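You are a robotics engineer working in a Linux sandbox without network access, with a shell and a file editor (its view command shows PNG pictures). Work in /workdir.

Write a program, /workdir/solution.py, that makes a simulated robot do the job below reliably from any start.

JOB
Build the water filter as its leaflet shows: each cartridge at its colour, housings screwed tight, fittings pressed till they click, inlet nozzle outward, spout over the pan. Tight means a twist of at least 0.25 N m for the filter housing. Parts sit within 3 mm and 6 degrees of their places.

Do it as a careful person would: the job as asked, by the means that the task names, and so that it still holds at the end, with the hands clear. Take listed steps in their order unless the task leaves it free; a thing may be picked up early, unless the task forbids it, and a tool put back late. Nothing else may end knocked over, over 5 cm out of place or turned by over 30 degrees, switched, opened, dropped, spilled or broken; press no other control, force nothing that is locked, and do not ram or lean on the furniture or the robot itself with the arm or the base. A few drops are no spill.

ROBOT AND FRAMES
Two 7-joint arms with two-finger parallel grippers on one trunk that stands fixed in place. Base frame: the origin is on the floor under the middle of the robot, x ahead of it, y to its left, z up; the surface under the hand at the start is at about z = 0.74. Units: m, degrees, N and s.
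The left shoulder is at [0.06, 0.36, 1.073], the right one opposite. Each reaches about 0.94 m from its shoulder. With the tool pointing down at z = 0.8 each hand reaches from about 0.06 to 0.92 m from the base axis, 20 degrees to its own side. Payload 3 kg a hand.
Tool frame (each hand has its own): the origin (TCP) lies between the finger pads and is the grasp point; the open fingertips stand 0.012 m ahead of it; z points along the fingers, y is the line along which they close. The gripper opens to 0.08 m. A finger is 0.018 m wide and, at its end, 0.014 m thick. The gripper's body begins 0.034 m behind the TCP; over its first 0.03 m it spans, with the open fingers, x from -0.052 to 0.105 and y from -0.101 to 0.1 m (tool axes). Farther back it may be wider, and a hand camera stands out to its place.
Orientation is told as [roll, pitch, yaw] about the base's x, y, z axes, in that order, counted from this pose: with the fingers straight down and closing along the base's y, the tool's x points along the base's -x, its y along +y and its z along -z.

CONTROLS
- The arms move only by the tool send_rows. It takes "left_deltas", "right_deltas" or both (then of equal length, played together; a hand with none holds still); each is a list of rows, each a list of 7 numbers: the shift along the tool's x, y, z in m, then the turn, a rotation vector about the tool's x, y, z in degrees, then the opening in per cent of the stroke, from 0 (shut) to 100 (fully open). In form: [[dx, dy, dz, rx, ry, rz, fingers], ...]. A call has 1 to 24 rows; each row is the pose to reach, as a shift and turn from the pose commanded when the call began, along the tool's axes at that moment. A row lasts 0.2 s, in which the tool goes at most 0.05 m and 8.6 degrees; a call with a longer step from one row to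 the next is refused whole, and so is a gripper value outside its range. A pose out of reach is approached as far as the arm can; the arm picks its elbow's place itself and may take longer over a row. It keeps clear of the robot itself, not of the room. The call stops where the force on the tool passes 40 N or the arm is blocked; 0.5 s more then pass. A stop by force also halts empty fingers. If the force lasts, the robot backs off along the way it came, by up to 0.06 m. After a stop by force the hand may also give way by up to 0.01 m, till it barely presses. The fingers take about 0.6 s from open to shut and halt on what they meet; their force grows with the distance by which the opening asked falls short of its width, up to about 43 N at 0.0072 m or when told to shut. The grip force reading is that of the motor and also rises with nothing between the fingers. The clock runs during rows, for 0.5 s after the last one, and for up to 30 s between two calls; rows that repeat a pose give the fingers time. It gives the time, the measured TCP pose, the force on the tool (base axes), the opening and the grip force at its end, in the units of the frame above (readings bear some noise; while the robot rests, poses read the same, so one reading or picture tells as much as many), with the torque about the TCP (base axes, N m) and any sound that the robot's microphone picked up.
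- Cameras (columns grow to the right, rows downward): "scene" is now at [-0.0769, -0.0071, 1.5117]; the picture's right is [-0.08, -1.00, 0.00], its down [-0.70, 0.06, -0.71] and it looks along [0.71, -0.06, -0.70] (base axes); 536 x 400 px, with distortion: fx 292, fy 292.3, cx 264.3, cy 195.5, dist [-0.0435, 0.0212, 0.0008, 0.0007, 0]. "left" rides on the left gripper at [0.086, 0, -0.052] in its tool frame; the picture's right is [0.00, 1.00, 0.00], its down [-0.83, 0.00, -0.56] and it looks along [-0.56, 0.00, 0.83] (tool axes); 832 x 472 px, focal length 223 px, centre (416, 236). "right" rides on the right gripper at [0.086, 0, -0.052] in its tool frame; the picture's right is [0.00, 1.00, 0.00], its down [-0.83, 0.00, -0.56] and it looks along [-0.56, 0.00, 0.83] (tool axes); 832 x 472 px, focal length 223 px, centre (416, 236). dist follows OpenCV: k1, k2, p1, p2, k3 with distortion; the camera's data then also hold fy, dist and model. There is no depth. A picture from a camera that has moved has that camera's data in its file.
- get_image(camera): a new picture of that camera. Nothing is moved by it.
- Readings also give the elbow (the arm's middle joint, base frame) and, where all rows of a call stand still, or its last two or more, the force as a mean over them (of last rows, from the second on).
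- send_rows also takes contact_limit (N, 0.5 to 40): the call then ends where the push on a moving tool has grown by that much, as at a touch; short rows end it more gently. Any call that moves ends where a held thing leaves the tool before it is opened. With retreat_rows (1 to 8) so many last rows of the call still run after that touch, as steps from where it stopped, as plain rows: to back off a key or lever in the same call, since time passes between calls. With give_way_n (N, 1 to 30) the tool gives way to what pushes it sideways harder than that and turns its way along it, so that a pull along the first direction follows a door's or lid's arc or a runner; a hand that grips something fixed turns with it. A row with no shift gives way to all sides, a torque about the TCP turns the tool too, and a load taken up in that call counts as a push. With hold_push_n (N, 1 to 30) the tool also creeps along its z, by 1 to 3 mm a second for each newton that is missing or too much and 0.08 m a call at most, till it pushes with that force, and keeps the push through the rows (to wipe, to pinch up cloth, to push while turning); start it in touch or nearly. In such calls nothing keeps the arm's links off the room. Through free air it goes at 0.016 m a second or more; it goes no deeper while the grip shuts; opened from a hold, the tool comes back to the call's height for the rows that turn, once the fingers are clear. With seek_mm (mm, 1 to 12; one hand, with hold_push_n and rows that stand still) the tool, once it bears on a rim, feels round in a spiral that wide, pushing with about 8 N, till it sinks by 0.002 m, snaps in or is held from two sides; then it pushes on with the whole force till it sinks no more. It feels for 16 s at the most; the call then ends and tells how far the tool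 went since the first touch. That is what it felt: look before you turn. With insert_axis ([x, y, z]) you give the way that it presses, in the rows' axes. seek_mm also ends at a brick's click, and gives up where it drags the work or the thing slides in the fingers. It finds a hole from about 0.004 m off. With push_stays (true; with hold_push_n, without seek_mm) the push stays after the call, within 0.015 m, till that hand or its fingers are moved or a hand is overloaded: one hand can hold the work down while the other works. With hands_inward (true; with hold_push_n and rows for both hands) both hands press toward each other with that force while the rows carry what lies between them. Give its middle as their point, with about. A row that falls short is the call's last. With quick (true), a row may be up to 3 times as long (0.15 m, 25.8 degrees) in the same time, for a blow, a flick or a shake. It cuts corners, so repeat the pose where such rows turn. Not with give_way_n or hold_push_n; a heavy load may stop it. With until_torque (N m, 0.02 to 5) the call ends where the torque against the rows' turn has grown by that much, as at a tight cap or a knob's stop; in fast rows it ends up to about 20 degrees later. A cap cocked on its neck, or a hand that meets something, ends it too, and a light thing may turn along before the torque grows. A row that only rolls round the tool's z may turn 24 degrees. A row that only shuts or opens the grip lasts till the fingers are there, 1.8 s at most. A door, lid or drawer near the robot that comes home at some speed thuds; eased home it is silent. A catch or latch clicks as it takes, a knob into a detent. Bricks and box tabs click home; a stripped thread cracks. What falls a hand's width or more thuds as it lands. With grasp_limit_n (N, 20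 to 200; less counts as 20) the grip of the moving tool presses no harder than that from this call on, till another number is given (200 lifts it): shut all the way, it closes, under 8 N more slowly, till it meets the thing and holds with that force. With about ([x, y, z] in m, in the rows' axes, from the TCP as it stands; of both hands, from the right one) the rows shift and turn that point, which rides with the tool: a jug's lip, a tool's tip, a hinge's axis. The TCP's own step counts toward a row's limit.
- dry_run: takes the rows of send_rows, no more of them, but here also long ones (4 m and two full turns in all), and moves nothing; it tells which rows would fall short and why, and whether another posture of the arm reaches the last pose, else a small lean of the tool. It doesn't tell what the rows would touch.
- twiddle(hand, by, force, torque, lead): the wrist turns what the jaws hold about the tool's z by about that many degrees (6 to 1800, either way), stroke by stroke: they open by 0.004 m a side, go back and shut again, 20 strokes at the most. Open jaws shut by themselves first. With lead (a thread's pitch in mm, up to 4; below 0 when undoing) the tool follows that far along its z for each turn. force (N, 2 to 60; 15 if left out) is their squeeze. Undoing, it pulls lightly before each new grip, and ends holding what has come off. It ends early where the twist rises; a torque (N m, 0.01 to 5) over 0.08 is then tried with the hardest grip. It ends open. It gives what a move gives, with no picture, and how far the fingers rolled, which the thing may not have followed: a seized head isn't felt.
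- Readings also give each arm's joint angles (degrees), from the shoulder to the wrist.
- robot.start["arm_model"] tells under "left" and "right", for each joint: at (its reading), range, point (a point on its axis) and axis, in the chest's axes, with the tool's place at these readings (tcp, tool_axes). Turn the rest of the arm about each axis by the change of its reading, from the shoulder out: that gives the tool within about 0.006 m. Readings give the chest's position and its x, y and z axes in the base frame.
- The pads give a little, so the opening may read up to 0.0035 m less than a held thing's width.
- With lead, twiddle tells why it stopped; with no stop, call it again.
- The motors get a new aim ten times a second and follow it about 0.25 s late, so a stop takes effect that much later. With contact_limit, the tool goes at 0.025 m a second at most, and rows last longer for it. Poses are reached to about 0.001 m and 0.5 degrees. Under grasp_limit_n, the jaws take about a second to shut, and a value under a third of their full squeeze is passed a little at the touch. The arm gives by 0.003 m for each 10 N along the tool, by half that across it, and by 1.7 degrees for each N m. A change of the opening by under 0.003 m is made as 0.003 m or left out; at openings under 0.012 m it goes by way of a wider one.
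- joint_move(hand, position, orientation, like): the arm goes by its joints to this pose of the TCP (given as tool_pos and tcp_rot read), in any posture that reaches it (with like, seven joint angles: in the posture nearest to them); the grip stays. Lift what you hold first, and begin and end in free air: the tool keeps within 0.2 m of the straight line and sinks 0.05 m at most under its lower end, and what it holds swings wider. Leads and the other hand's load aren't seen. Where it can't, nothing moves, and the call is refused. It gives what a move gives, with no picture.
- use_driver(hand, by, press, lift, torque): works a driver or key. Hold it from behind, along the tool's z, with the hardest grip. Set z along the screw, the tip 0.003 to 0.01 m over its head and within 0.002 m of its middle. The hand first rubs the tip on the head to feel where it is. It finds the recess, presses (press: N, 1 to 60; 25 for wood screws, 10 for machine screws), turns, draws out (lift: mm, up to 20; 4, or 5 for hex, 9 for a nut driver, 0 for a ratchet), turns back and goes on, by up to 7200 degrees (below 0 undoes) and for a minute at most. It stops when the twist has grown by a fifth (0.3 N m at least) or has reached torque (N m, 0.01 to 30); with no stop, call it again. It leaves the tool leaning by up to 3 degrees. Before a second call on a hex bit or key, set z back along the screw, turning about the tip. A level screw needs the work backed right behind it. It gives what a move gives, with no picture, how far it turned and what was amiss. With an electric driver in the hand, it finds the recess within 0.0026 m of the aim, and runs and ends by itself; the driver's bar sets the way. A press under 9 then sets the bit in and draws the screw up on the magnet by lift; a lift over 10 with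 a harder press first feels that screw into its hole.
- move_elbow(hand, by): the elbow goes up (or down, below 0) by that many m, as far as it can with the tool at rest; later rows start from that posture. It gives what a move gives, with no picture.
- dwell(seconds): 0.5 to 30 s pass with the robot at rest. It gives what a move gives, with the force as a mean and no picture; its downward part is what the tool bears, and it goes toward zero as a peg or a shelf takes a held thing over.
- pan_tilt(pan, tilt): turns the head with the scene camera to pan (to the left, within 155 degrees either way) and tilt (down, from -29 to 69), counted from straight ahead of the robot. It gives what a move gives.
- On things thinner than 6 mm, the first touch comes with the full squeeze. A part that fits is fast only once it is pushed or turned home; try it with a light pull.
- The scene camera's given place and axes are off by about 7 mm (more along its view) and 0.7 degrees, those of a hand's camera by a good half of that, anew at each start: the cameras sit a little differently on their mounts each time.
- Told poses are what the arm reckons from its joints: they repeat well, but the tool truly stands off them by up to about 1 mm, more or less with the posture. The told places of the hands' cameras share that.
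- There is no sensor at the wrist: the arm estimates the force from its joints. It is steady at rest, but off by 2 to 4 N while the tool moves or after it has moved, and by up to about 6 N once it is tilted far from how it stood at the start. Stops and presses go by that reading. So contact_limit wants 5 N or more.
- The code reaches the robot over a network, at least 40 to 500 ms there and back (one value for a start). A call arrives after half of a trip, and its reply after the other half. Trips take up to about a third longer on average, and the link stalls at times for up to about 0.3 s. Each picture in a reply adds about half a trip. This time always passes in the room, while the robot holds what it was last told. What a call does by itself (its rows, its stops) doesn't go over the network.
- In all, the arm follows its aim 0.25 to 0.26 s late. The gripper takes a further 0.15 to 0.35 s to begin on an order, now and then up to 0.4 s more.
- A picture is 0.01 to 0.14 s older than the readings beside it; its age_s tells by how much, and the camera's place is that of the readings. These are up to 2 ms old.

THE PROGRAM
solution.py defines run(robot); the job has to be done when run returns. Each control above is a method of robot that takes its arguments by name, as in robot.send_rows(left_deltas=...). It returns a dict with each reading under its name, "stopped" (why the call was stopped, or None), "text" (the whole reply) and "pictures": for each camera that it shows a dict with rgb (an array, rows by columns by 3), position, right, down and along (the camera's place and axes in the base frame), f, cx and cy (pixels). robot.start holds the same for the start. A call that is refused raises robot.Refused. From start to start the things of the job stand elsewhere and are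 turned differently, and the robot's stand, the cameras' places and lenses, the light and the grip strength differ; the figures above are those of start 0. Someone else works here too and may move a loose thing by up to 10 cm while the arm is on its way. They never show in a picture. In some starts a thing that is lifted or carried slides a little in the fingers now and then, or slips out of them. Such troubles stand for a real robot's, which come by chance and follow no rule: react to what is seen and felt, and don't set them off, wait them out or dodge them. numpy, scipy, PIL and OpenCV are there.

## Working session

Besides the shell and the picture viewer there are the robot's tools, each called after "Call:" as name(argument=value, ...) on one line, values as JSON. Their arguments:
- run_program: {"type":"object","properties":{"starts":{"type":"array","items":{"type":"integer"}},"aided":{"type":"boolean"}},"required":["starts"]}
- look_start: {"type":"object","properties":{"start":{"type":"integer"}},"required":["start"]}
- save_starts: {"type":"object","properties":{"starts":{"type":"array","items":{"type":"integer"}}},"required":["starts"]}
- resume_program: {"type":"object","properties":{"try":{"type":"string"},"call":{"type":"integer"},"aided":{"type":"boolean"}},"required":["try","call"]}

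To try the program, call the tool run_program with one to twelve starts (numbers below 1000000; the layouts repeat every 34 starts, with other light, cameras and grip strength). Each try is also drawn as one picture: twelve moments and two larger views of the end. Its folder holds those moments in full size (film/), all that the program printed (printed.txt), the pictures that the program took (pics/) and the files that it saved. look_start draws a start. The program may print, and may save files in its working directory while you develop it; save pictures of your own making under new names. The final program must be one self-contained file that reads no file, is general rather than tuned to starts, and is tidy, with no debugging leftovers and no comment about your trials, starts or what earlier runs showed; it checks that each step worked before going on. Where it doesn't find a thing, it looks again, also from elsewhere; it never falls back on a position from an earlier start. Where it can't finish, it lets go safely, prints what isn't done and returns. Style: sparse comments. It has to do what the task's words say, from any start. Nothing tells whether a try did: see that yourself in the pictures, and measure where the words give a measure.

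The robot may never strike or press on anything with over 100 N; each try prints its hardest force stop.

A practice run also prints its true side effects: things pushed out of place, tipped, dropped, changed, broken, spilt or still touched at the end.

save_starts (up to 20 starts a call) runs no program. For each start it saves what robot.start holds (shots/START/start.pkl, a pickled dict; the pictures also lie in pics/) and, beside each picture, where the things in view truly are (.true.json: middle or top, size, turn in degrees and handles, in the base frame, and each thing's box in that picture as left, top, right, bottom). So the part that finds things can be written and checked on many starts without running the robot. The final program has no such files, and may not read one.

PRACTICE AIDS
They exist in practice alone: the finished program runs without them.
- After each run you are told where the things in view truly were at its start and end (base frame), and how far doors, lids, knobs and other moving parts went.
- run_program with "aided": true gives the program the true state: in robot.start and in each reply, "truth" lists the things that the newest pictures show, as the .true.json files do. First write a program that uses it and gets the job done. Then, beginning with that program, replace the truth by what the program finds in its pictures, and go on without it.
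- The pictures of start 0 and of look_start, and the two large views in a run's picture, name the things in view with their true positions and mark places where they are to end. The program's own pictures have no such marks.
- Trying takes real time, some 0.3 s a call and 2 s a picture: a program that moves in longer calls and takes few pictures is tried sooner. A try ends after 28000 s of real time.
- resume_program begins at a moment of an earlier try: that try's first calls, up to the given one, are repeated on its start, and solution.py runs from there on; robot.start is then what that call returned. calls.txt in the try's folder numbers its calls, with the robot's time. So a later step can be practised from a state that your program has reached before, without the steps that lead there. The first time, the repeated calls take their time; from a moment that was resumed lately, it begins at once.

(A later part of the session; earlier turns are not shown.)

```bash
cd /workdir && cat src/c_vision.py
```

```text
# Seeing. Colours are told by warmth, greenness and brightness, as logarithms: their means, then their spreads.

TINTS = {'table': (0.5, -0.02, 4.2, 0.14, 0.025, 0.4), 'board': (0.54, 0.06, 4.7, 0.09, 0.025, 0.45),
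         'pale': (-0.01, 0, 5.1, 0.035, 0.015, 0.3), 'grey': (-0.03, 0, 4.3, 0.05, 0.02, 0.4),
         'white': (0.12, 0, 5.0, 0.08, 0.02, 0.35), 'black': (0.15, 0.003, 3.55, 0.19, 0.03, 0.32),
         'blue': (-0.72, 0.08, 4.3, 0.2, 0.05, 0.5), 'red': (1.25, -0.37, 4.0, 0.22, 0.07, 0.5),
         'orange': (1.1, -0.02, 4.3, 0.16, 0.05, 0.45), 'brass': (1.45, 0.36, 4.1, 0.3, 0.07, 0.7),
         'shade': (0.3, 0.015, 4.6, 0.08, 0.02, 0.3), 'metal': (0.1, 0, 4.8, 0.13, 0.03, 0.55),
         'clear': (-0.08, 0.02, 4.2, 0.2, 0.04, 0.5)}
NEAR = 0.13
COLOUR = {name: k for k, name in enumerate([*TINTS, 'any'])}


def likelihood(tints, colour):
    warm, green, bright, *spreads = TINTS[colour]
    across = tints[..., 1] - tints[..., 0] * (green / warm)
    misses = (tints[..., 0] - warm, across, tints[..., 2] - bright)
    return (1 + sum((miss / s) ** 2 for miss, s in zip(misses, spreads)) / 5) ** -4 / float(np.prod(spreads))


def sample(image, pixels):
    flat = pixels.reshape(len(pixels), -1, 2).astype(np.float32)
    values = cv2.remap(image, flat, None, cv2.INTER_LINEAR, borderMode=cv2.BORDER_REPLICATE)
    return values.reshape(*pixels.shape[:-1], 3)


class View:
    """A picture of a hand camera."""

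    def __init__(self, arm, picture):
        self.arm, self.rgb, self.tool, self.gap = arm, picture['rgb'], arm.told, arm.gap
        f, cx, cy = picture['f'], picture['cx'] - 0.5, picture['cy'] - 0.5
        self.lens = np.array([[f, 0, cx], [0, f, cy], [0, 0, 1]])
        self.size = np.array(self.rgb.shape[1::-1])

    @property
    def pose(self):
        return self.arm.anchor @ self.tool @ self.arm.mount

    def pixels(self, points):
        """Where points in the camera's own frame show."""
        return (points @ self.lens.T)[..., :2] / np.maximum(points[..., 2:], 1e-3)

    def project(self, points):
        return self.pixels(apply(inverse(self.pose), points))

    def hand(self):
        return moved(self.arm.anchor @ self.tool, fingers(self.gap) + [PALM[1], PALM_IN_VIEW])

    def bounds(self, corners):
        """The pixel bounds of a box, as (left, top), (right, bottom)."""
        q = apply(inverse(self.pose), corners)
        front, back = q[q[:, 2] > 0.005], q[q[:, 2] <= 0.005]
        if not len(front):
            return np.zeros((2, 2), int)
        front = front[:, None]
        cut = front + (back - front) * (front[..., 2:] - 0.005) / (front[..., 2:] - back[:, 2:])
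        pixels = self.pixels(np.vstack([front[:, 0], cut.reshape(-1, 3)]))
        return np.clip([pixels.min(0), pixels.max(0) + 2], 0, self.size).astype(int)

    def render(self, solids, lo, hi):
        """Depth and colour of the solids between two pixels."""
        pose = self.pose
        grid = np.dstack(np.broadcast_arrays(np.arange(lo[0], hi[0]), np.arange(lo[1], hi[1])[:, None], 1))
        rays = grid @ (pose[:3, :3] @ np.linalg.inv(self.lens)).T
        depth, colour = np.full(grid.shape[:2], 9.0), np.full(grid.shape[:2], COLOUR['any'])
        for solid in solids:
            a, b = np.clip(self.bounds(solid.corners()), lo, hi) - lo
            if (b > a).all():
                area = np.s_[a[1]:b[1], a[0]:b[0]]
                hit = solid.cast(place(pose), rays[area])
                colour[area][hit < depth[area]] = COLOUR[solid.colour]
                depth[area] = np.minimum(depth[area], hit)
        return depth, colour


class Window:
    """Part of a view, set against what is known to be there."""

    def __init__(self, view, known, centre=None, radius=0.0):
        self.view, self.pose = view, view.pose
        self.lo, self.hi = np.zeros(2, int), view.size
        if centre is not None:
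            self.lo, self.hi = view.bounds(Solid(shift(centre), [radius] * 3, '').corners())
        self.empty = (self.hi - self.lo < 4).any()
        if self.empty:
            return
        crop = view.rgb[self.lo[1]:self.hi[1], self.lo[0]:self.hi[0]]
        self.smooth = cv2.GaussianBlur(crop.astype(np.float32), (0, 0), 0.7)
        self.depth, self.behind = view.render(known + view.hand(), self.lo, self.hi)
        self.free = ndimage.minimum_filter(self.depth, 3) + 0.003
        self.free[[0, -1]] = self.free[:, [0, -1]] = 0
        self.maps = {}

    def tints(self):
        r, g, b = np.moveaxis(np.log(self.smooth * self.view.arm.balance.astype(np.float32) + 6), -1, 0)
        return np.dstack([r - b, g - (r + b) / 2, (r + g + b) / 3])

    def evidence(self, colour):
        """From -1 to 1: how much better the colour explains each pixel than the known things do."""
        if not self.maps:
            tints = self.tints()
            each = np.array([likelihood(tints, name) for name in TINTS])
            each = np.concatenate([each, 3 * each.mean(0)[None]])
            known = ndimage.maximum_filter(np.take_along_axis(each, self.behind[None], 0)[0], 1)
            self.maps = {'tints': tints, 'known': known + 0.03 * each[-1]}
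        if colour not in self.maps:
            chance = likelihood(self.maps['tints'], colour)
            if colour in ('white', 'metal'):
                chance += 0.4 * likelihood(self.maps['tints'], 'shade')
            floor = {'metal': -0.4, 'white': -0.7}.get(colour, -1)
            self.maps[colour] = np.clip(np.log(chance / self.maps['known']) / 1.5, floor, 1)
        return self.maps[colour]

    def index(self, pixels):
        inside = np.clip(pixels - self.lo + 0.5, 0, self.hi - self.lo - 1).astype(np.int32)
        return inside[..., 1] * self.depth.shape[1] + inside[..., 0]

    def shows(self, points):
        q = apply(inverse(self.pose), points)
        return (q[..., 2] > 0.02) & (q[..., 2] < self.free.take(self.index(self.view.pixels(q))))

    def agreement(self, kind, poses):
        """For each pose of a part: the evidence summed over its pixels, and how many pixels those are."""
        relative = (inverse(self.pose) @ poses).astype(np.float32)
        eye = place(inverse(relative)).astype(np.float32)
        q = apply(relative, kind.points)
        index = self.index(self.view.pixels(q))
        area = np.maximum(eye @ kind.areas.T - (kind.areas * kind.points).sum(1), 0) * self.view.lens[0, 0] ** 2
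        area *= kind.open_to[(eye @ DIRECTIONS.T).argmax(1)] * (q[..., 2] > 0.02) * (q[..., 2] < self.free.take(index))
        area /= np.maximum(q[..., 2], 0.02) ** 3
        total = sum((self.evidence(c).take(index[:, kind.colours == c]) * area[:, kind.colours == c]).sum(1)
                    for c in np.unique(kind.colours))
        return total, area.sum(1)

    def edges(self, solids, relative, reach):
        """Visible outline points of the solids, their normals in the picture, and the edge's offset and strength there.

        Offsets count in pixels, or in larger units where a point is very near; the normals are shortened to match.
        """
        eye = place(inverse(relative))
        step = max(0.001, norm(eye - np.mean([place(s.pose) for s in solids], 0)) / 110)
        points, along = (np.vstack(x) for x in zip(*[s.outline(eye, step) for s in solids]))
        keep = self.shows(apply(self.pose @ relative, points))
        points, along = points[keep], along[keep]
        keep = (cast(solids, eye, points - eye, 1e-4) > 0.999) & (distance(solids, points) > -1e-4)
        beside = np.cross(unit(points - eye), along) * 4e-4
        left, right = (cast(solids, eye, points + s * beside - eye) for s in (-1, 1))
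        keep &= np.abs(np.minimum(left, 9) + np.minimum(right, 9) - 2) * norm(points - eye) > 2e-4
        points, along = points[keep], along[keep]
        if not len(points):
            return points, np.zeros((0, 2)), np.zeros(0), np.zeros(0)
        pixels = self.view.pixels(apply(relative, points))
        tangent = unit(self.view.pixels(apply(relative, points + along * 1e-4)) - pixels)
        normal, scale = tangent[:, ::-1] * (-1, 1), np.clip(NEAR / apply(relative, points)[:, 2:], 1, 4)
        steps = np.arange(-reach - 0.75, reach + 0.8, 0.25)
        line = (pixels - self.lo)[:, None] + (normal * scale)[:, None] * steps[:, None]
        profile = sum(sample(self.smooth, line + tangent[:, None] * t) for t in (-1, 0, 1)) / 3
        slope = norm(profile[:, 4:] - profile[:, :-4])
        peaks = slope[:, 1:-1] * (slope[:, 1:-1] >= np.maximum(slope[:, 2:], slope[:, :-2]))
        k, rows = (peaks * np.exp(-(steps[3:-3] / reach) ** 2 / 2)).argmax(1), np.arange(len(points))
        a, b, c = (slope[rows, k + i] for i in range(3))
        offset = steps[k + 3] + np.clip((c - a) / (8 * (2 * b - a - c) + 1e-6), -0.2, 0.2)
        contrast = peaks[rows, k] / np.clip(profile.mean((1, 2)) / 110, 0.5, 1)
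        return points, normal / scale, offset, np.clip((contrast - 3) / 15, 0, 1)


def align(pairs, relative, spread, reaches):
    """The numbers x, of about that spread, that lay outlines on edges, and the share of each outline that has an edge.

    Each pair is a window and some solids; relative(x) gives their poses in the cameras' frames.
    """
    x, spread = np.zeros(len(spread)), np.array(spread)
    for reach in reaches:
        poses = relative(x * spread)
        slopes = np.array([relative((x + 1e-3 * e) * spread) - poses for e in np.eye(len(x))]) / 1e-3
        rows = []
        for k, (window, solids) in enumerate(pairs):
            points, normal, offset, strength = window.edges(solids, poses[k], reach)
            q, dq = apply(poses[k], points), apply(slopes[:, k], points)
            flow = (dq[..., :2] - dq[..., 2:] * q[:, :2] / q[:, 2:]) / q[:, 2:] * window.view.lens[0, 0]
            rows.append(((flow * normal).sum(2).T, offset, strength))
        J, offset, strength = (np.concatenate(column) for column in zip(*rows))
        step = np.zeros(len(x))
        for _ in range(6):
            weight = 0.4 * strength / (1 + ((offset - J @ step) * 3 / reach) ** 2)
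            step = np.linalg.solve(J.T @ (J * weight[:, None]) + np.eye(len(x)), J.T @ (weight * offset) - x)
        x += step
    return x * spread, np.minimum(2 * strength, 1) * np.exp(-((offset - J @ step) / 0.8) ** 2)


def orientations(n):
    """Random turns: mostly as a part stands or lies, some quite free."""
    tilt = RANDOM.choice([0, 90, 180], n, p=[0.35, 0.6, 0.05]) + RANDOM.normal(0, 1, n) * RANDOM.choice([1, 12, 45], n)
    roll = RANDOM.choice([0, 90, 180, 270], n) + RANDOM.normal(0, 1, n) * RANDOM.choice([1, 15], n)
    return turn(Z, RANDOM.uniform(0, 360, n)) @ turn(Y, tilt) @ turn(Z, roll)


def mismatch(kind, a, b):
    """How far apart two poses of a part are: in m, and in degrees of a turn that shows."""
    R = (inverse(a) @ b)[..., :3, :3]
    tilt = angle(R[..., 2], Z)
    if kind.ends:
        tilt = np.minimum(tilt, 180 - tilt)
    twist = angle(R[..., 0], X) if kind.turns else 0
    return norm(place(a) - place(b)), np.maximum(tilt, np.minimum(twist, 180 - twist) if kind.turns == 2 else twist)


class Sighting:
    """A pose of a part, with how well its colours fill its shape and what share of its outline lies on edges."""

    def __init__(self, search, pose, matches):
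        total, self.seen = search.agreement(pose[None])[:, 0]
        self.pose, self.merit, self.matches, self.lead = pose, search.merit(pose[None])[0], matches, 1
        self.fill, self.edges = total / (self.seen + 0.05), matches.sum() / (len(matches) + 5)
        likely = self.merit > -0.15 and self.seen > 0.3 * len(search.windows)
        self.quality = (self.edges + min(self.fill, 0.4) / 4) * likely


class Search:
    """Looks for one kind of part near one place, in several views."""

    def __init__(self, kind, views, known, centre, reach, loose=True):
        self.kind, radius = kind, reach + kind.radius
        windows = [w for w in (Window(view, known, centre, radius) for view in views) if not w.empty]
        shares = np.array([w.shows(centre + DIRECTIONS[::4] * kind.radius * 0.6).mean() for w in windows])
        scales = np.array([w.view.lens[0, 0] / max(0.06, apply(inverse(w.pose), centre)[2]) for w in windows])
        chosen = [k for k in np.argsort(-shares * scales)[:7] if shares[k] > 0.1]
        self.windows, self.sizes = [windows[k] for k in chosen], norm(kind.areas).sum() / 4 * scales[chosen] ** 2
        self.supports = [s for s in known if s.distance(centre) < radius] + ROOM[:1] if loose else []
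        self.probes = kind.cloud.points[::len(kind.cloud.points) // 80 + 1]

    def agreement(self, poses):
        return sum(np.array(w.agreement(self.kind, poses)) / size for w, size in zip(self.windows, self.sizes))

    def merit(self, poses):
        merit = self.agreement(poses)[0] / len(self.windows)
        if self.supports:
            gap = distance(self.supports, apply(poses, self.probes)).min(1)
            merit -= 40 * np.maximum(abs(gap - 0.0005) - 0.002, 0)
        return merit

    def climb(self, poses, size, doubt=lambda poses: 0):
        """Better poses by trial and error, the best first."""
        merit = self.merit(poses) - doubt(poses)
        for keep, scale in ((48, 1), (32, 0.7), (20, 0.5), (12, 0.4), (8, 0.3), (6, 0.2), (6, 0.12), (6, 0.08)):
            best = np.argsort(-merit)[:keep]
            poses, merit = poses[best], merit[best]
            n = max(10, min(60, 300 // len(best)))
            parents = np.repeat(poses, n, 0)
            steps = RANDOM.normal(0, size * scale, (len(parents), 6)) * (RANDOM.random((len(parents), 6)) < 0.55)
            points = self.kind.points[RANDOM.integers(len(self.kind.points), size=(len(parents), 1))]
            pivots = apply(parents, points)[:, 0]
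            trials = shift(steps[:, :3]) @ about(pivots, spin(steps[:, 3:] * 1.5 / self.kind.radius)) @ parents
            merits = (self.merit(trials) - doubt(trials)).reshape(-1, n)
            best, better = merits.argmax(1) + np.arange(len(poses)) * n, merits.max(1) > merit
            poses[better], merit[better] = trials[best[better]], merits.max(1)[better]
        return poses[np.argsort(-merit)]

    def refine(self, pose, spread=(0.003,) * 3 + (0.15,) * 3, axes=SAME, reaches=(3, 2.5, 2, 1.5, 1.5), pivot=SAME):
        """Fit the outline; the pose's spread counts along these axes, at the pivot. Each view may be a little off."""
        cameras = inverse(np.array([w.pose for w in self.windows]))
        posed = lambda x: nudge(pose @ pivot, (x[:6].reshape(2, 3) @ axes[:3, :3].T).ravel()) @ inverse(pivot)
        play = [0.0004 if len(cameras) > 1 else 1e-6] * 3 * len(cameras)
        x, matches = align([(w, self.kind.seen) for w in self.windows],
                           lambda x: cameras @ shift(x[6:].reshape(-1, 3)) @ posed(x), [*spread, *play], reaches)
        return Sighting(self, posed(x), matches)

    def rivals(self, pose):
        """The same part in the same place, but the other way round."""
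        flips = [turn(axis, 180) for axis in (X, Y, Z)[:3 if self.kind.turns == 1 else 2 if self.kind.turns else 1]]
        poses = [pose @ flip for flip in flips * (not self.kind.ends) + [turn(Z, 90)] * (self.kind.turns == 2)]
        rounds = [end @ turn(Z, np.arange(0, 360, 10)) for end in (pose, pose @ flips[0])] * (self.kind is ELBOW)
        return poses + [turned[self.merit(turned).argmax()] for turned in rounds]

    def settled(self, pose):
        """The nearest pose in which the part stands or lies flat on what is under it."""
        pose = self.kind.levelled(pose)
        drop = cast(self.supports, apply(pose, self.probes) + Z * 0.01, -Z).min() - 0.01
        return shift(0, 0, -np.clip(drop, -0.01, 0.01)) @ pose

    def at_home(self, pose, home):
        """The fit with the part on its stand, turned about as in that pose. The spout sags toward its arch there."""
        pose = frame(self.kind.levelled(pose)[:3, :3], place(home))
        if self.kind is not SPOUT:
            return self.refine(pose, (0.002, 0.002, 2e-5, 3e-4, 3e-4, 0.1), reaches=(4, 3, 2.5, 2, 1.5, 1.5))
        pivot = shift(0, 0, 0.016 - SPOUT.middle)
        starts = pose @ turn(Z, np.arange(-32, 33, 8)) @ pivot @ turn(Y, -2.2) @ inverse(pivot)
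        fits = [self.refine(start, (6e-4, 6e-4, 2e-5, 0.012, 0.012, 0.1), reaches=(4, 3, 2, 1.5), pivot=pivot)
                for start in starts]
        return max(fits, key=lambda found: found.edges + found.fill / 4 - 0.002 * mismatch(SPOUT, pose, found.pose)[1])

    def rested(self, found):
        """The fit with the part set down on its stand or on what is under it, if that looks about as good."""
        flat = self.kind.levelled(found.pose)
        askew = mismatch(self.kind, flat, found.pose)[1]
        for home in self.kind.homes:
            near = norm(place(flat) - place(home)) < 0.02 * (self.kind.turns or 0.2)
            if near and askew < 20 and abs(flat[2, 2]) > 0.9:
                other = self.at_home(flat, home)
                if other.edges > found.edges - 0.15:
                    return other
        alone = sum(s.distance(apply(found.pose, self.probes)).min() < 0.003 for s in self.supports) < 2
        sight = np.mean([unit(place(flat) - place(window.pose)) for window in self.windows], 0)
        sight = np.r_[sight[:2] / max(-sight[2], 0.5), -1]
        for pose, level in [(flat, True)] * int(askew < 20) + [(found.pose, False)]:
            drop = cast(self.supports, apply(pose, self.kind.cloud.points) + Z * 0.004, -Z).min() - 0.004
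            if -0.0035 < drop < (0.008 if level else 0.0035):
                spread = (0.003, 0.003, 2e-5, *[3e-4 if level else 0.02] * 2, 0.1)
                fits = [self.refine(shift(way * drop) @ pose, spread, reaches=(2.5, 2, 1.5))
                        for way in [-Z, sight][:1 + (drop > 0.002)]]
                other = max(fits, key=lambda fit: fit.edges)
                if other.edges > found.edges - (0.2 if alone else 0.12 if askew < 5 or not level else 0.03):
                    return other
        return found

    def scores(self, found, given=(), trust=0.0):
        most = max(len(f.matches) for f in found) + 5
        return [f.merit + 1.5 * (f.matches - 0.3).sum() / most + self.kind.upright * (f.pose[2, 2] > 0.7) +
                sum((0.08 + trust) * (askew < 25) - 6 * min(off, 0.02)
                    for off, askew in (mismatch(self.kind, pose, f.pose) for pose in given))
                for f in found]

    def best(self, starts, given=(), trust=0.0):
        """The best fit from the given poses, which have that head start, and from many rough ones.

        Its lead is how far it is ahead of other ways of lying.
        """
        if not self.windows:
            return None
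        picks = list(given)
        for pose in self.climb(starts, min(0.006, self.kind.radius / 4)) if len(starts) else ():
            if all(np.any(np.array(mismatch(self.kind, pose, other)) > (0.003, 15)) for other in picks):
                picks.append(pose)
        found = [self.refine(pose) for pose in picks[:len(given) + 3]]
        leader = lambda: found[np.argmax(self.scores(found, given, trust))]
        if leader().edges < 0.22:
            return leader()
        found.append(self.refine(self.settled(leader().pose)))
        for rival in self.rivals(leader().pose):
            found += [self.refine(pose) for pose in (rival, self.climb(rival[None], 0.003)[0])]
        if leader().edges < 0.5:
            found.append(self.refine(self.climb(leader().pose @ spin(RANDOM.normal(0, 0.3, (300, 3))), 0.003)[0]))
        for step in (X, -X, Y, -Y) if leader().edges < 0.65 else ():
            found.append(self.refine(self.settled(leader().pose @ shift(step * min(0.003, self.kind.radius / 10)))))
        best, scores = leader(), self.scores(found, given, trust)
        others = [score for score, f in zip(scores, found) if mismatch(self.kind, best.pose, f.pose)[1] > 30]
        best.lead = max(scores) - max(others + [max(scores) - 1])
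        return best

    def around(self, seed):
        """Rough poses that put some point of the key colour at the seed."""
        points = self.kind.points[self.kind.colours == self.kind.key]
        n = 1500 if self.kind.radius < 0.03 else 3000
        points = points[RANDOM.integers(len(points), size=(n, 2))].mean(1)
        return shift(seed + RANDOM.normal(0, 0.002, (n, 3))) @ orientations(n) @ shift(-points)


def hot_spots(windows, colour, grid, count):
    """Places on a grid where most views show an unexplained colour."""
    total, seen = np.zeros((2, *grid.shape[:3]), np.float32)
    for window in windows:
        q = apply(inverse(window.pose).astype(np.float32), grid)
        index = window.index(window.view.pixels(q))
        shown = (q[..., 2] > 0.02) & (q[..., 2] < window.free.take(index))
        total += shown * window.evidence(colour).take(index)
        seen += shown
    heat = ndimage.gaussian_filter(np.maximum(total / (seen + 1) - 0.2, 0), 1)
    peaks = (heat == ndimage.maximum_filter(heat, 7)) & (heat > 0.015)
    return grid[peaks][np.argsort(-heat[peaks])[:count]]


def lattice(xs, ys, zs, step):
    axes = [np.arange(lo, hi + 1e-6, step) for lo, hi in (xs, ys, zs)]
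    return np.stack(np.meshgrid(*axes, indexing='ij'), -1).astype(np.float32)


def find_base(views):
    """Where the filter's base stands, roughly, by matching its plan with the views laid flat; and how well it does."""
    ground = lattice((0.25, 1.05), (-0.6, 0.6), (0.782, 0.782), 0.002)[:, :, 0]
    total, count = 0, 1e-3
    for view in views:
        window, points = Window(view, []), apply(view.arm.anchor, ground)
        shown = window.shows(points)[..., None]
        total, count = total + shown * sample(window.tints(), view.project(points)), count + shown
    flat = (np.where(count > 0.5, total / count, TINTS['table'][:3]) * (1, 1, 0.4)).astype(np.float32)
    solids, found = BOARD[:1] + SLAB[1:] + SOCKETS + MOUNTS + LABELS, []
    above = lattice((-0.09, 0.09), (-0.2, 0.2), (1, 1), 0.002)[:, :, 0]
    for yaw in range(-20, 21, 2):
        top = np.argmin([s.moved(turn(Z, yaw)).cast(above, -Z) for s in solids], 0)
        plan = np.array([TINTS[s.colour][:3] for s in solids])[top] * (1, 1, 0.4)
        matches = cv2.matchTemplate(flat, plan.astype(np.float32), cv2.TM_CCOEFF_NORMED)
        _, match, _, (column, row) = cv2.minMaxLoc(matches)
        found.append((shift(*(ground[row, column] - above[0, 0])[:2], 0) @ turn(Z, yaw), match))
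    return max(found, key=lambda f: f[1])


def calibrate(arm, views):
    """Set the camera's mount, its colour balance and the arm's anchor from views of the finger pads and of the base.

    It gives the share of their outlines that lie on edges.
    """
    still = copy.copy(views[0])
    still.hand, still.rgb = list, np.mean([view.rgb for view in views], 0)
    grip = Kind('pads', pads(still.gap))
    rest = still.tool @ shift(0, 0, grip.middle)
    found = arm.anchor @ rest
    still.rgb *= 34 / np.percentile(Window(still, [], place(found), grip.radius).smooth, 1, axis=(0, 1))
    search = Search(grip, [still], [], place(found), 0.02, loose=False)
    for size in (0.005, 0.002, 0.0007):
        trials = found @ shift(RANDOM.normal(0, size, (1500, 3)))
        found = trials[search.merit(trials).argmax()]
    mount = arm.mount = shift(0, 0, grip.middle) @ inverse(found) @ still.pose

    base = find_base(views)[0]
    arm.anchor = inverse(base)
    pairs = [(Window(still, []), grip.solids)] * 4 + [(Window(v, SLAB + MOUNTS), SOCKETS + LABELS) for v in views]
    tools = inverse(np.array([window.view.tool for window, _ in pairs]))
    mounted = lambda x: shift(x[:3]) @ spin(x[3:6]) @ mount
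    stood = lambda x: base @ shift(x[6:9]) @ spin(Z * x[9])
    things = lambda x: np.array([rest] * 4 + [stood(x) @ shift(play) for play in x[10:].reshape(-1, 3)])
    spread = [0.002] * 3 + [0.012] * 3 + [0.005] * 3 + [0.02] + [0.0002] * 3 * len(views)
    x, edges = align(pairs, lambda x: inverse(mounted(x)) @ tools @ things(x), spread, (6, 5, 4, 3, 3, 2, 2, 1.5, 1.5))
    arm.mount, arm.anchor, arm.datum = mounted(x), inverse(stood(x)), inverse(stood(x))

    bare = lattice((-0.035, -0.012), (-0.07, 0.15), (0.785, 0.785), 0.005).reshape(-1, 3)
    pale = np.vstack([sample(w.smooth, w.view.project(bare))[w.shows(bare)] for w, _ in pairs[4:]])
    arm.balance = 1 / np.median(pale / pale.mean(1, keepdims=True), 0)
    return edges.mean()
```

```bash
cd /workdir && cat src/g_eyes.py src/b_models.py
```

```text
# Looking about with both arms. A survey pose is the tool's place in mm, its yaw and its pitch.

SURVEY = {'left': [(-44, 51, 935, 0, 9), (23, 126, 969, -60, 0), (50, 301, 958, 0, 14),
                   (128, 294, 939, -170, 34), (128, 81, 909, 180, 34)],
          'right': [(-64, -52, 935, 0, 9), (-17, -147, 970, 60, 0), (-58, -281, 923, 0, 19),
                    (118, -325, 950, 170, 34), (148, -122, 960, 180, 35)]}
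OUTSKIRTS = {'left': [(0, 470, 930, 0, 25), (-200, 400, 930, 30, 30), (-210, 200, 920, 0, 30),
                      (-150, 30, 920, -60, 30)],
             'right': [(-170, -480, 930, 0, 25), (-200, -330, 930, -30, 30), (-210, -170, 920, 0, 30),
                       (-150, -30, 920, 60, 30)]}


class Lookout:
    """Keeps track of the bench. One arm works at a time while the other is parked."""

    def __init__(self, robot):
        self.arms, self.bench = [Arm(robot, side) for side in ('left', 'right')], Bench()
        self.arm = self.arms[1]

    def obstacles(self, *without):
        parked = [solid for arm in self.arms if arm is not self.arm for solid in arm.solids()]
        return self.bench.known(*without) + parked

    def park(self):
        rests = self.arm.anchor @ shift(REST * (1, self.arm.sign, 1) + np.outer((0, 0.05, 0.1), X)) @ DOWN
        self.arm.rise(self.obstacles())
        self.arm.reach(rests, np.arange(3), self.obstacles() + self.bench.unsure())

    def use(self, arm):
        if arm is not self.arm:
            self.park()
            self.arm = arm
        return arm

    def handy(self, point):
        stretch = lambda arm: max(0.76, norm(apply(arm.anchor, arm.pivots[0]) - point))
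        return min(self.arms, key=lambda arm: stretch(arm) + 0.01 * (arm is not self.arm))

    def tour(self, arm, stops):
        views = []
        self.use(arm).rise(self.obstacles())
        arm.grip(0.08)
        for *at, yaw, pitch in stops[arm.side]:
            obstacles = self.obstacles() + self.bench.unsure()
            tools = lifted(shift(np.array(at) / 1e3) @ turn(Z, yaw) @ turn(Y, pitch) @ DOWN, np.arange(4) * 0.025)
            try:
                arm.reach(tools, np.where(arm.clearance(tools, obstacles) > 0.012, np.arange(4), np.inf), obstacles)
                views.append(arm.look())
            except Trouble:
                arm.rise(self.obstacles())
        return views

    def begin(self, robot):
        """Find the base, calibrate both cameras on it and take stock."""
        base, match = find_base([View(arm, robot.start['pictures'][arm.side]) for arm in self.arms])
        aside = any(abs(arm.told[1, 3]) > 0.45 or arm.told[0, 3] < 0.38 for arm in self.arms)
        for back in (0.1, -0.05) if match < 0.6 or aside else ():
            for arm in self.arms:
                arm.slide(shift(0.55 - back, 0.22 * arm.sign, 1.1) @ DOWN)
            base, match = max(find_base([arm.look() for arm in self.arms]), (base, match), key=lambda found: found[1])
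        if match < 0.4:
            raise Trouble("the filter's base isn't to be seen")
        for arm in self.arms:
            arm.anchor = inverse(base)
        views = []
        for arm in self.arms:
            for _ in range(3):
                own = self.tour(arm, SURVEY)
                if len(own) > 2 and calibrate(arm, own) > 0.5:
                    break
            views += own
        self.bench.take_stock(views)
        if self.bench.missing():
            self.bench.take_stock(views + [view for arm in self.arms[::-1] for view in self.tour(arm, OUTSKIRTS)])

    def survey(self):
        return [view for arm in self.arms for stops in (SURVEY, OUTSKIRTS) for view in self.tour(arm, stops)]

    def observe(self, centre, size, count, views=(), *without):
        """Views of a place from several sides, beginning with the given ones."""
        arm, views = self.use(self.handy(centre)), list(views)
        obstacles = self.obstacles() + self.bench.unsure()
        while len(views) < count:
            eyes = [place(view.pose) for view in views]
            arm.reach(*viewpoints(arm, centre, size, self.bench.known(*without), obstacles, eyes), obstacles)
            views.append(arm.look())
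        return views

    def register(self, views, point):
        """Correct the working arm's anchor by the marks in view; or both for good, if the base has slid."""
        arm, cover = self.arm, self.bench.known()[len(FIXED):] + SLAB + MOUNTS
        cover += moved(arm.pose, arm.load.solids()) if arm.load else []
        arm.anchor = arm.datum
        pairs = [(Window(view, cover, np.array([0.04, 0, 0.78]), 0.2), MARKS) for view in views if view.arm is arm]
        pairs = [pair for pair in pairs if not pair[0].empty]
        if pairs:
            cameras = inverse(np.array([window.pose for window, _ in pairs]))
            slid = lambda x: shift(x[:3]) @ about(point, spin(x[3:]))
            level = lambda x: inverse(slid(x * (1, 1, 0, 0, 0, 1)))
            fit = lambda size, reaches: align(pairs, lambda x: cameras @ slid(x),
                                              (size, size, 0.001, 0.003, 0.003, 2.5 * size), reaches)
            x, edges = fit(0.001, (3, 2.5, 2, 1.5))
            if edges.sum() < 0.6 * len(edges):
                x, edges = max((x, edges), fit(0.0015, (4.5, 3, 2.5, 2, 1.5)), key=lambda found: found[1].sum())
            if edges.sum() < 0.6 * len(edges):
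                far, more = fit(0.008, (10, 8, 6, 4, 3, 2, 1.5))
                if more.sum() > max(100, (max(edges.mean(), 0.45) + 0.12) * len(more)):
                    for each in self.arms:
                        each.anchor = each.datum = level(far) @ each.datum
                    return
            if edges.sum() > max(30, 0.4 * len(edges)):
                arm.anchor = level(x) @ arm.datum

    def locate(self, part, views, resting):
        """Fit a part afresh near where it should be; False if it isn't to be seen there."""
        search = Search(part.kind, views, self.bench.known(part), place(part.pose), 0.02)
        size = min(0.005, part.kind.radius / 4)
        starts = nudge(part.pose, RANDOM.normal(0, 1, (400, 6)) * np.repeat([size, size / part.kind.radius], 3))
        found = search.best(starts, [part.pose], part.trust)
        fit = found and (search.rested(found) if resting else found)
        if not found or all(f.quality < 0.4 and f.edges < 0.55 for f in (found, fit)):
            return False
        part.settle(found, part.kind.nearest(fit.pose, part.pose))
        return True

    def study(self, part, views=(), resting=True):
        """Look at a part from four sides with an open mind; it goes missing if it isn't there."""
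        part.trust = 0.0
        self.arm.rise(self.obstacles())
        with contextlib.suppress(Trouble):
            views = self.observe(place(part.pose), part.kind.radius, 4, views, part)
            if self.locate(part, views, resting):
                part.studied = views[1:]
                return
        self.arm.escape(self.obstacles())
        part.lose()
        raise Trouble(f"the {part.kind.name} isn't where it was")

    def check(self, part, resting=False):
        """See where a part has come to be: from where the hand is and from another side, or else from all sides."""
        views = [self.arm.look()]
        with contextlib.suppress(Trouble):
            views = self.observe(place(part.pose), part.kind.radius, 2, views, part)
            if not resting:
                self.register(views, place(part.pose))
            if self.locate(part, views, resting):
                return
        self.study(part, views[1:], resting)

    def bearing(self, seat, part):
        """See by how many degrees a part that is home is turned in its seat."""
        views = self.observe(place(seat.pose), part.kind.radius, 2, [], part)
        self.register(views, place(seat.pose))
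        search = Search(part.kind, views, self.bench.known(part), place(seat.pose), 0.01)
        fits = [search.refine(seat.pose @ turn(Z, yaw), (5e-4, 5e-4, 5e-4, 0.005, 0.005, 0.1))
                for yaw in range(-40, 41, 5)]
        best = max(fits, key=lambda found: found.edges + found.fill / 2)
        if best.edges < 0.25:
            self.study(part, views, False)
            raise Trouble(f"the {part.kind.name} isn't to be seen in its seat")
        part.pose = best.pose
        return np.degrees(rotvec(best.pose @ inverse(seat.pose))[2])

    def audit(self, views, parts):
        """Make sure that these parts are still where they were."""
        gone = []
        for part in parts:
            search = Search(part.kind, views, self.bench.known(part), place(part.pose), 0.01)
            found = search.refine(part.pose, reaches=(3, 2, 1.5)) if search.windows else None
            if found and found.seen > 0.6 * len(search.windows) and found.edges < 0.25 and found.fill < 0.05:
                gone.append(part)
        for part in gone:
            part.lose()
        if gone:
            raise Trouble('things have been moved')

    def inspect(self, *rivals):
        """Fit the held part in the fingers. One view hardly tells depth, so its likely ways to move come first."""
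        arm, part, view = self.arm, self.arm.load, self.arm.look()
        prior, (_, closing, ahead) = arm.pose @ part.pose, arm.pose[:3, :3].T
        search = Search(part.kind, [view], self.bench.known(), place(prior), 0.03, loose=False)
        if not search.windows:
            return view
        across, down = np.cross(unit(place(prior) - place(view.pose)), closing), closing * closing[2] - Z
        guesses = [(across * mm, 0.012 * mm * mm) for mm in (0, 1.5, -1.5, 3, -3)]
        guesses += [(way * mm, doubt) for way, doubt in ((down, 0.1), (ahead, 0.16)) for mm in (3, 6, 9, 13, 17)]
        guesses = [(shift(step / 1e3) @ prior, doubt) for step, doubt in guesses]
        guesses += [(arm.pose @ pose, 0.1) for pose in rivals if mismatch(part.kind, pose, part.pose)[1] > 5]
        found = [search.refine(pose, (5e-4, 3e-4, 5e-4, 0.008, 0.012, 0.008), arm.pose) for pose, _ in guesses]
        # The spout mirrors what is round it, so its colours and edges count for little.
        weights = (0.6, 0) if part.kind is SPOUT else (1.5, 0.5)
        best = found[np.argmax([np.dot(weights, (f.edges, f.fill)) - doubt for f, (_, doubt) in zip(found, guesses)])]
        if best.edges < (0.45 if part.kind is SPOUT else 0.58):
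            doubt = lambda poses: 0.5 * norm(rotvec(poses @ inverse(prior))) + 15 * norm(place(poses) - place(prior))
            steps = RANDOM.normal(0, 1, (1500, 6)) * (0.003, 0.0003, 0.004, 0.06, 0.3, 0.1)
            trials = arm.pose @ shift(steps[:, :3]) @ spin(steps[:, 3:]) @ part.pose
            for trial in (prior, *trials[np.argsort(doubt(trials) - search.merit(trials))[:5]]):
                other = search.refine(trial, (0.001, 4e-4, 0.001, 0.03, 0.06, 0.04), arm.pose)
                gain = other.edges - doubt(other.pose) - best.edges + doubt(best.pose)
                if gain > 0.06 and other.fill > best.fill - 0.1:
                    best = other
        if best.edges > 0.28:
            part.pose = inverse(arm.pose) @ best.pose
        elif best.fill < 0.3 and best.seen > 0.3:
            raise Trouble(f"the {part.kind.name} isn't to be seen in the fingers")
        return view

    def confirm(self, part):
        """Whether a part that seems to be found bears a close look; if not, that place counts as vacant."""
        with contextlib.suppress(Trouble):
            self.study(part)
            return True
        self.bench.vacant.append(Solid(part.last, [0.012] * 3, ''))
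        part.last = None
        return False

    def search(self, part):
        """Look for a missing part: round where it was, then over the whole bench, then closely from place to place."""
        places, self.bench.vacant = [] if part.last is None else [place(part.last)[:2]], []
        for at in places + [None, *itertools.product((0.16, 0.02), (-0.32, -0.16, 0, 0.16, 0.32))]:
            views = self.survey() if at is None else self.observe(np.array([min(at[0], 0.17), at[1], 0.77]), 0.08, 3)
            area = BENCH if at is None else [(middle - 0.17, middle + 0.17) for middle in at]
            for least in (0.58, 0.52, 0.46):
                missing = self.bench.missing(part.kind)
                self.bench.sweep(part.kind, views, area, 4, least)
                if any([self.confirm(p) for p in missing if p.pose is not None]):
                    return


# The things. Places are in the frame of the filter's base: origin under its middle, z from the floor.

TABLE = 0.740
BOSSES = [(40, 125), (40, 40), (40, -45)]
RING_STANDS = [(-45, 340), (-45, 250), (50, -365)]


def tray(x, y, wall, zs, colour, at=(0, 0)):
    sides = [block((s * (x - wall), s * x), (-y, y), zs, colour) for s in (-1, 1)]
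    sides += [block((wall - x, x - wall), (s * (y - wall), s * y), zs, colour) for s in (-1, 1)]
    return moved(shift(at[0] / 1e3, at[1] / 1e3, 0), sides)


SOCKETS = [post(780, 793, 18.5, 'grey', 12, (-50, 150)),
           *[post(780, 791.3, 16.5, 'grey', 8.6, (-50, y)) for y in (110, 74, 44, 8, -24)],
           post(780, 791.4, 21.6, 'grey', 12.5, (-50, -66)), post(780, 797, 18.4, 'grey', 8.8, (45, -135)),
           *tray(34, 32, 3, (780, 784.4), 'grey', (-40, -135))]
MOUNTS = [solid for at in BOSSES
          for solid in (post(780, 791.7, 42.4, 'white', at=at), post(791.7, 808, 12.7, 'white', at=at))]
LABELS = [block((-5.75, 5.75), (y - 27.5, y + 27.5), (779.9, 780.3), colour)
          for (_, y), colour in zip(BOSSES, ('white', 'black', 'orange'))]
SLAB = [block((-81, 81), (-176, 176), (749, 779), 'any'), block((-79, 79), (-174, 174), (770, 780), 'pale')]
BOARD = [block((-90, 180), (-420, 420), (700, 749), 'board'),
         *[post(749, 760.5, 21, 'board', 8, (143, y)) for y in (128, 92, 48, 12, -45)],
         post(749, 761.2, 25, 'board', 12, (143, -110)), post(749, 767.5, 18, 'board', 8, (154.7, -184.8)),
         *[solid for (x, y), d, w in [(at, 42.6, 28) for at in RING_STANDS] + [((135, -330), 18, 18)]
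           for solid in (post(749, 760, d, 'board', at=(x, y)),
                         block((x - 5, x + 5), (y - w, y + w), (749, 758), 'board'))]]
MARKS = SOCKETS + LABELS + BOARD[1:8]
ROOM = [block((-383, 500), (-660, 640), (600, 740), 'table'),
        block((0, 30), (-900, 900), (14, 310), 'any').moved(shift(0.239, 0, TABLE) @ turn(Y, 30)),
        block((-600, 600), (635, 800), (0, 2000), 'any'),
        block((-74, 169), (-660, -445), (740, 822), 'any'), block((-107, 202), (-660, -478), (740, 840), 'any'),
        *[post(740, 822, 66, 'any', at=(x, -478)) for x in (-74, 169)],
        block((-900, -383), (-900, 900), (600, 739), 'black')]
FIXED = ROOM + BOARD + SLAB + SOCKETS + MOUNTS + LABELS


def fingers(gap):
    g = gap * 500
    return [block((-x, x), (s * (g + y0), s * (g + y1)), zs, 'any') for s in (-1, 1) for x, y0, y1, zs in
            ((9, 0, 14, (-7, 12)), (10, 4, 19, (-14, -7)), (10.5, 5, 23, (-22, -14)), (10.5, 5, 26.5, (-40, -22)))]


def pads(gap):
    return [block((-9, 9), (s * gap * 500, s * (gap * 500 + 9)), (-5.2, 8.9), 'black') for s in (-1, 1)]


PALM = [block((-19, 19), (-99, 99), (-55, -41), 'any'), block((-23, 23), (-102, 102), (-112, -50), 'any'),
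        block((-14, 14), (-93, 93), (-42, -34), 'any'), block((-31, 31), (-60, 60), (-112, -62), 'any'),
        block((-52, 0), (-19, 19), (-82, -46), 'any'),
        block((-10, 10), (-16, 16), (-26, -3.5), 'any').moved(shift(0.086, 0, -0.052) @ turn(Y, -34.3)),
        rod((28, 0, -95), (90, 0, -70), 24, 'any'), post(-170, -110, 92, 'any'),
        *[rod((0, 0, -138), (40, y, -138), 50, 'any') for y in (-95, 95)]]
PALM_IN_VIEW = block((-19, 19), (-99, 99), (-55, -31), 'any')


def sphere_points(n):
    k = np.arange(n) + 0.5
    z, a = 1 - 2 * k / n, k * np.pi * (3 - 5 ** 0.5)
    return np.c_[np.sqrt(1 - z * z) * np.cos(a), np.sqrt(1 - z * z) * np.sin(a), z]


DIRECTIONS = sphere_points(160)


class Kind:
    """What a part looks like and how it can be held. It is written upright on z = 0 and kept about its middle.

    turns: how many places round z look alike (0: all). ends: whether it is the same upside down.
    flats: the sides of which one is up when it lies. key: the colour that gives it away.
    grips: each has two ends of the line that the pads press on, the width there, and the closing axis (None: any).
    tips: grips that only do for carrying it somewhere. look: its shape to the eye, where the solids are too rough.
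    upright: how much likelier it stands than not. homes: the stands made for it.
    """

    def __init__(self, name, solids, grips=(), key='', turns=0, ends=False, flats=(X, -X), upright=0.0,
                 homes=(), tips=(), look=()):
        self.name, self.key, self.turns, self.ends, self.upright = name, key, turns, ends, upright
        self.flats = unit(np.array(flats))
        heights = np.vstack([s.outline(X, 1)[0] for s in solids])[:, 2]
        self.middle = (heights.min() + heights.max()) / 2
        self.solids = moved(shift(0, 0, -self.middle), solids)
        self.grips, self.tips = ([(np.array(line) / 1e3 - Z * self.middle, width / 1e3, axis)
                                  for line, width, axis in given] for given in (grips, tips))
        self.homes = [self.standing(*home) for home in homes]
        self.seen = moved(shift(0, 0, -self.middle), look) or [s for s in self.solids if s.colour != 'clear']
        step = np.sqrt(sum(norm(s.patches(0.01)[1]).sum() for s in self.seen) / 300)
        pieces = [(*s.patches(step), s.colour) for s in self.seen]
        points, areas = np.vstack([p for p, _, _ in pieces]), np.vstack([a for _, a, _ in pieces])
        outer = distance(self.seen, points + unit(areas) * 3e-4) > 0
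        self.points, self.areas = points[outer].astype(np.float32), areas[outer].astype(np.float32)
        self.colours = np.concatenate([[c] * len(p) for p, _, c in pieces])[outer]
        lifted = self.points + unit(self.areas) * 3e-4
        self.open_to = np.isinf(cast(self.seen, lifted, DIRECTIONS[:, None]))
        self.cloud = Cloud(self.solids, max(0.003, step))
        self.radius = norm(self.cloud.points).max()

    def standing(self, x, y, z, yaw=0):
        return shift(x / 1e3, y / 1e3, z / 1e3 + self.middle) @ turn(Z, yaw)

    def levelled(self, pose):
        """The nearest pose in which the part could stand or lie on a level top."""
        up = pose[2, :3]
        sides = self.flats if self.turns else [unit(up * (1, 1, 0))]
        return pose @ swing(max([Z, -Z, *sides], key=lambda side: side @ up), up)

    def alike(self, pose):
        """Poses in which the part looks the same."""
        poses = pose @ turn(Z, np.arange(0, 360, 360 / (self.turns or 12)))
        return np.vstack([poses, poses @ turn(X, 180)]) if self.ends else poses

    def nearest(self, pose, other):
        """The pose that looks like the first and is turned least from the other."""
        pose = min(self.alike(pose), key=lambda T: norm(rotvec(T @ inverse(other))))
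        return pose if self.turns else frame((swing(other[:3, 2], pose[:3, 2]) @ other)[:3, :3], place(pose))


def girth(z0, z1, width, axis=None):
    return ((0, 0, z0), (0, 0, z1)), width, axis


def endwise(height, y=0):
    return ((0, y - 2.5, height / 2), (0, y + 2.5, height / 2)), height, Z


def wall(way, slant):
    middle, along = way * 24.2 + Z * 2, unit(Z + way * slant) * 2
    return (middle - along, middle + along), 6.5, unit(way - Z * slant)


def cartridge(name, body, caps):
    solids = [post(0, 4, 32.6, caps, 14.5), post(4, 91, 32, body, 14.5), post(91, 95, 32.6, caps, 14.5)]
    return Kind(name + ' cartridge', solids, [girth(4, 91, 32)], body, ends=True)


ARCH = [(0, 0, 39.5), (0, 0, 122.5), (-3.5, 0, 135.5), (-13, 0, 146.5), (-26, 0, 151.2), (-62, 0, 152.5),
        (-74, 0, 149.5), (-83, 0, 140), (-85.8, 0, 128.5), (-85.9, 0, 111.5)]
SPOUT = Kind('spout', [post(0, 0.8, 6, 'metal'), post(0.8, 16.5, 7.9, 'metal'), post(16.5, 39.5, 18.1, 'metal'),
                       *[rod(a, b, 9, 'metal') for a, b in zip(ARCH, ARCH[1:])]],
             [girth(42.5, 122.5, 9, Y), girth(42.5, 122.5, 9, X), (((0, 0, 117.5), (-4, 0, 137.5)), 9, Y)],
             'metal', turns=1, flats=[(0.02, side, -0.04) for side in (1, -1)], homes=[(154.7, -184.8, 751.5, 13)])
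LINK = Kind('link tube', [*[post(*sizes, 'white', at=(0, y)) for y in (-18, 18)
                            for sizes in ((0, 9, 8), (9, 29, 15.2), (29, 30.8, 11))],
                          rod((0, -18, 22.8), (0, 18, 22.8), 10.2, 'blue')],
            [girth(9, 29, 51.2, Y), (((0, -9, 22.8), (0, 9, 22.8)), 10.2, X),
             *[(((0, y, 9), (0, y, 29)), 15.2, X) for y in (-18, 18)]],
            'blue', turns=2, tips=[endwise(30.8, -18), endwise(30.8, 18), (((0, -9, 22.8), (0, 9, 22.8)), 10.2, Z),
                                   *[(((0, y, 9), (0, y, 17)), 15.2, Y) for y in (-18, 18)]])
SIEVE = Kind('inlet sieve', [post(0, 26, 11, 'red')], [girth(0, 26, 11)], 'red', ends=True, tips=[endwise(26)])
VALVE = Kind('tap valve', [post(0, 10.3, 12, 'brass'), post(10.3, 21.7, 17.6, 'brass'), post(21.7, 32, 7.5, 'brass')],
             [girth(10.3, 21.7, 17.6)], 'brass', tips=[endwise(32)])
STOPPER = Kind('flush stopper', [post(0, 9, 8, 'black'), post(9, 24.7, 15.6, 'black')], [girth(9, 24.7, 15.6)], 'black',
               tips=[endwise(24.7)])
ELBOW = Kind('inlet elbow', [post(0, 28, 27, 'white', 20), post(28, 37.5, 27, 'white'), post(37.5, 40, 22.5, 'white'),
                             rod((0, 10, 32), (0, 27, 32), 13, 'white'), rod((0, 27, 32), (0, 30.7, 32), 11, 'red')],
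             [girth(0, 37.5, 27), (((0, 8.6, 27), (0, 8.6, 37)), 44.2, Y)], 'white', turns=1,
             flats=[(side, -0.28, 0) for side in (1, -1)], upright=0.1, tips=[endwise(40)])
COLLAR = Kind('spout collar', [post(0, 5.5, 33, 'metal', 19.6), post(5.5, 9, 28, 'metal', 19.6)], [girth(0, 5.5, 33)],
              'metal', upright=0.15, homes=[(135, -330, 758)])
PAN = Kind('drip pan', [block((-27.4, 27.4), (-25.3, 25.3), (0, 2.5), 'black'),
                        *tray(29.7, 27.6, 2.3, (0, 18), 'black')],
           [girth(0, 18, 56, Y), girth(0, 18, 60, X)], 'black', turns=2, upright=0.15)
KNOB = Kind('tap knob', [post(0, 11, 29.5, 'blue', 8), post(11, 15, 29.5, 'blue'), post(15, 17, 26.5, 'blue')],
            [girth(0, 15, 29.5)], 'blue', upright=0.15)
HOOP = circle(1, 1, 20) * 25.7 + Z * 2
RING = Kind('sealing ring', [post(0, 4, 54.4, 'black', 45.2)],
            [wall(way, slant) for way in circle(1, 1, 24) for slant in (0, 0.33, -0.33)],
            'black', ends=True, homes=[(x, y, 758) for x, y in RING_STANDS],
            look=[rod(a, b, 5, 'black') for a, b in zip(HOOP, np.roll(HOOP, 1, 0))])
GRID = Kind('drip grid', [*[block((x - 2, x + 2), (-24, 24), (10, 12.5), 'metal') for x in range(-24, 25, 8)],
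                          *[block((-26, 26), (s * 20, s * 23.5), (0, 10), 'metal') for s in (-1, 1)],
                          block((-10, 10), (-1.25, 1.25), (12.5, 24.5), 'metal')],
            [girth(12.5, 24.5, 2.5, Y), girth(0, 12.5, 48, Y), girth(8, 12.5, 52, X)], 'metal', turns=2, upright=0.1)
CARTRIDGES = [cartridge('sediment', 'white', 'blue'), cartridge('carbon', 'black', 'white'),
              cartridge('mineral', 'orange', 'white')]
HOUSING = Kind('filter housing', [post(0, 14, 55.3, 'blue', 46), post(14, 104.4, 51, 'clear', 46),
                                  post(104.4, 118, 55.3, 'blue'), post(118, 121, 51, 'blue')],
               [girth(104.4, 118, 55.3), girth(22, 103, 51)], 'blue')
```

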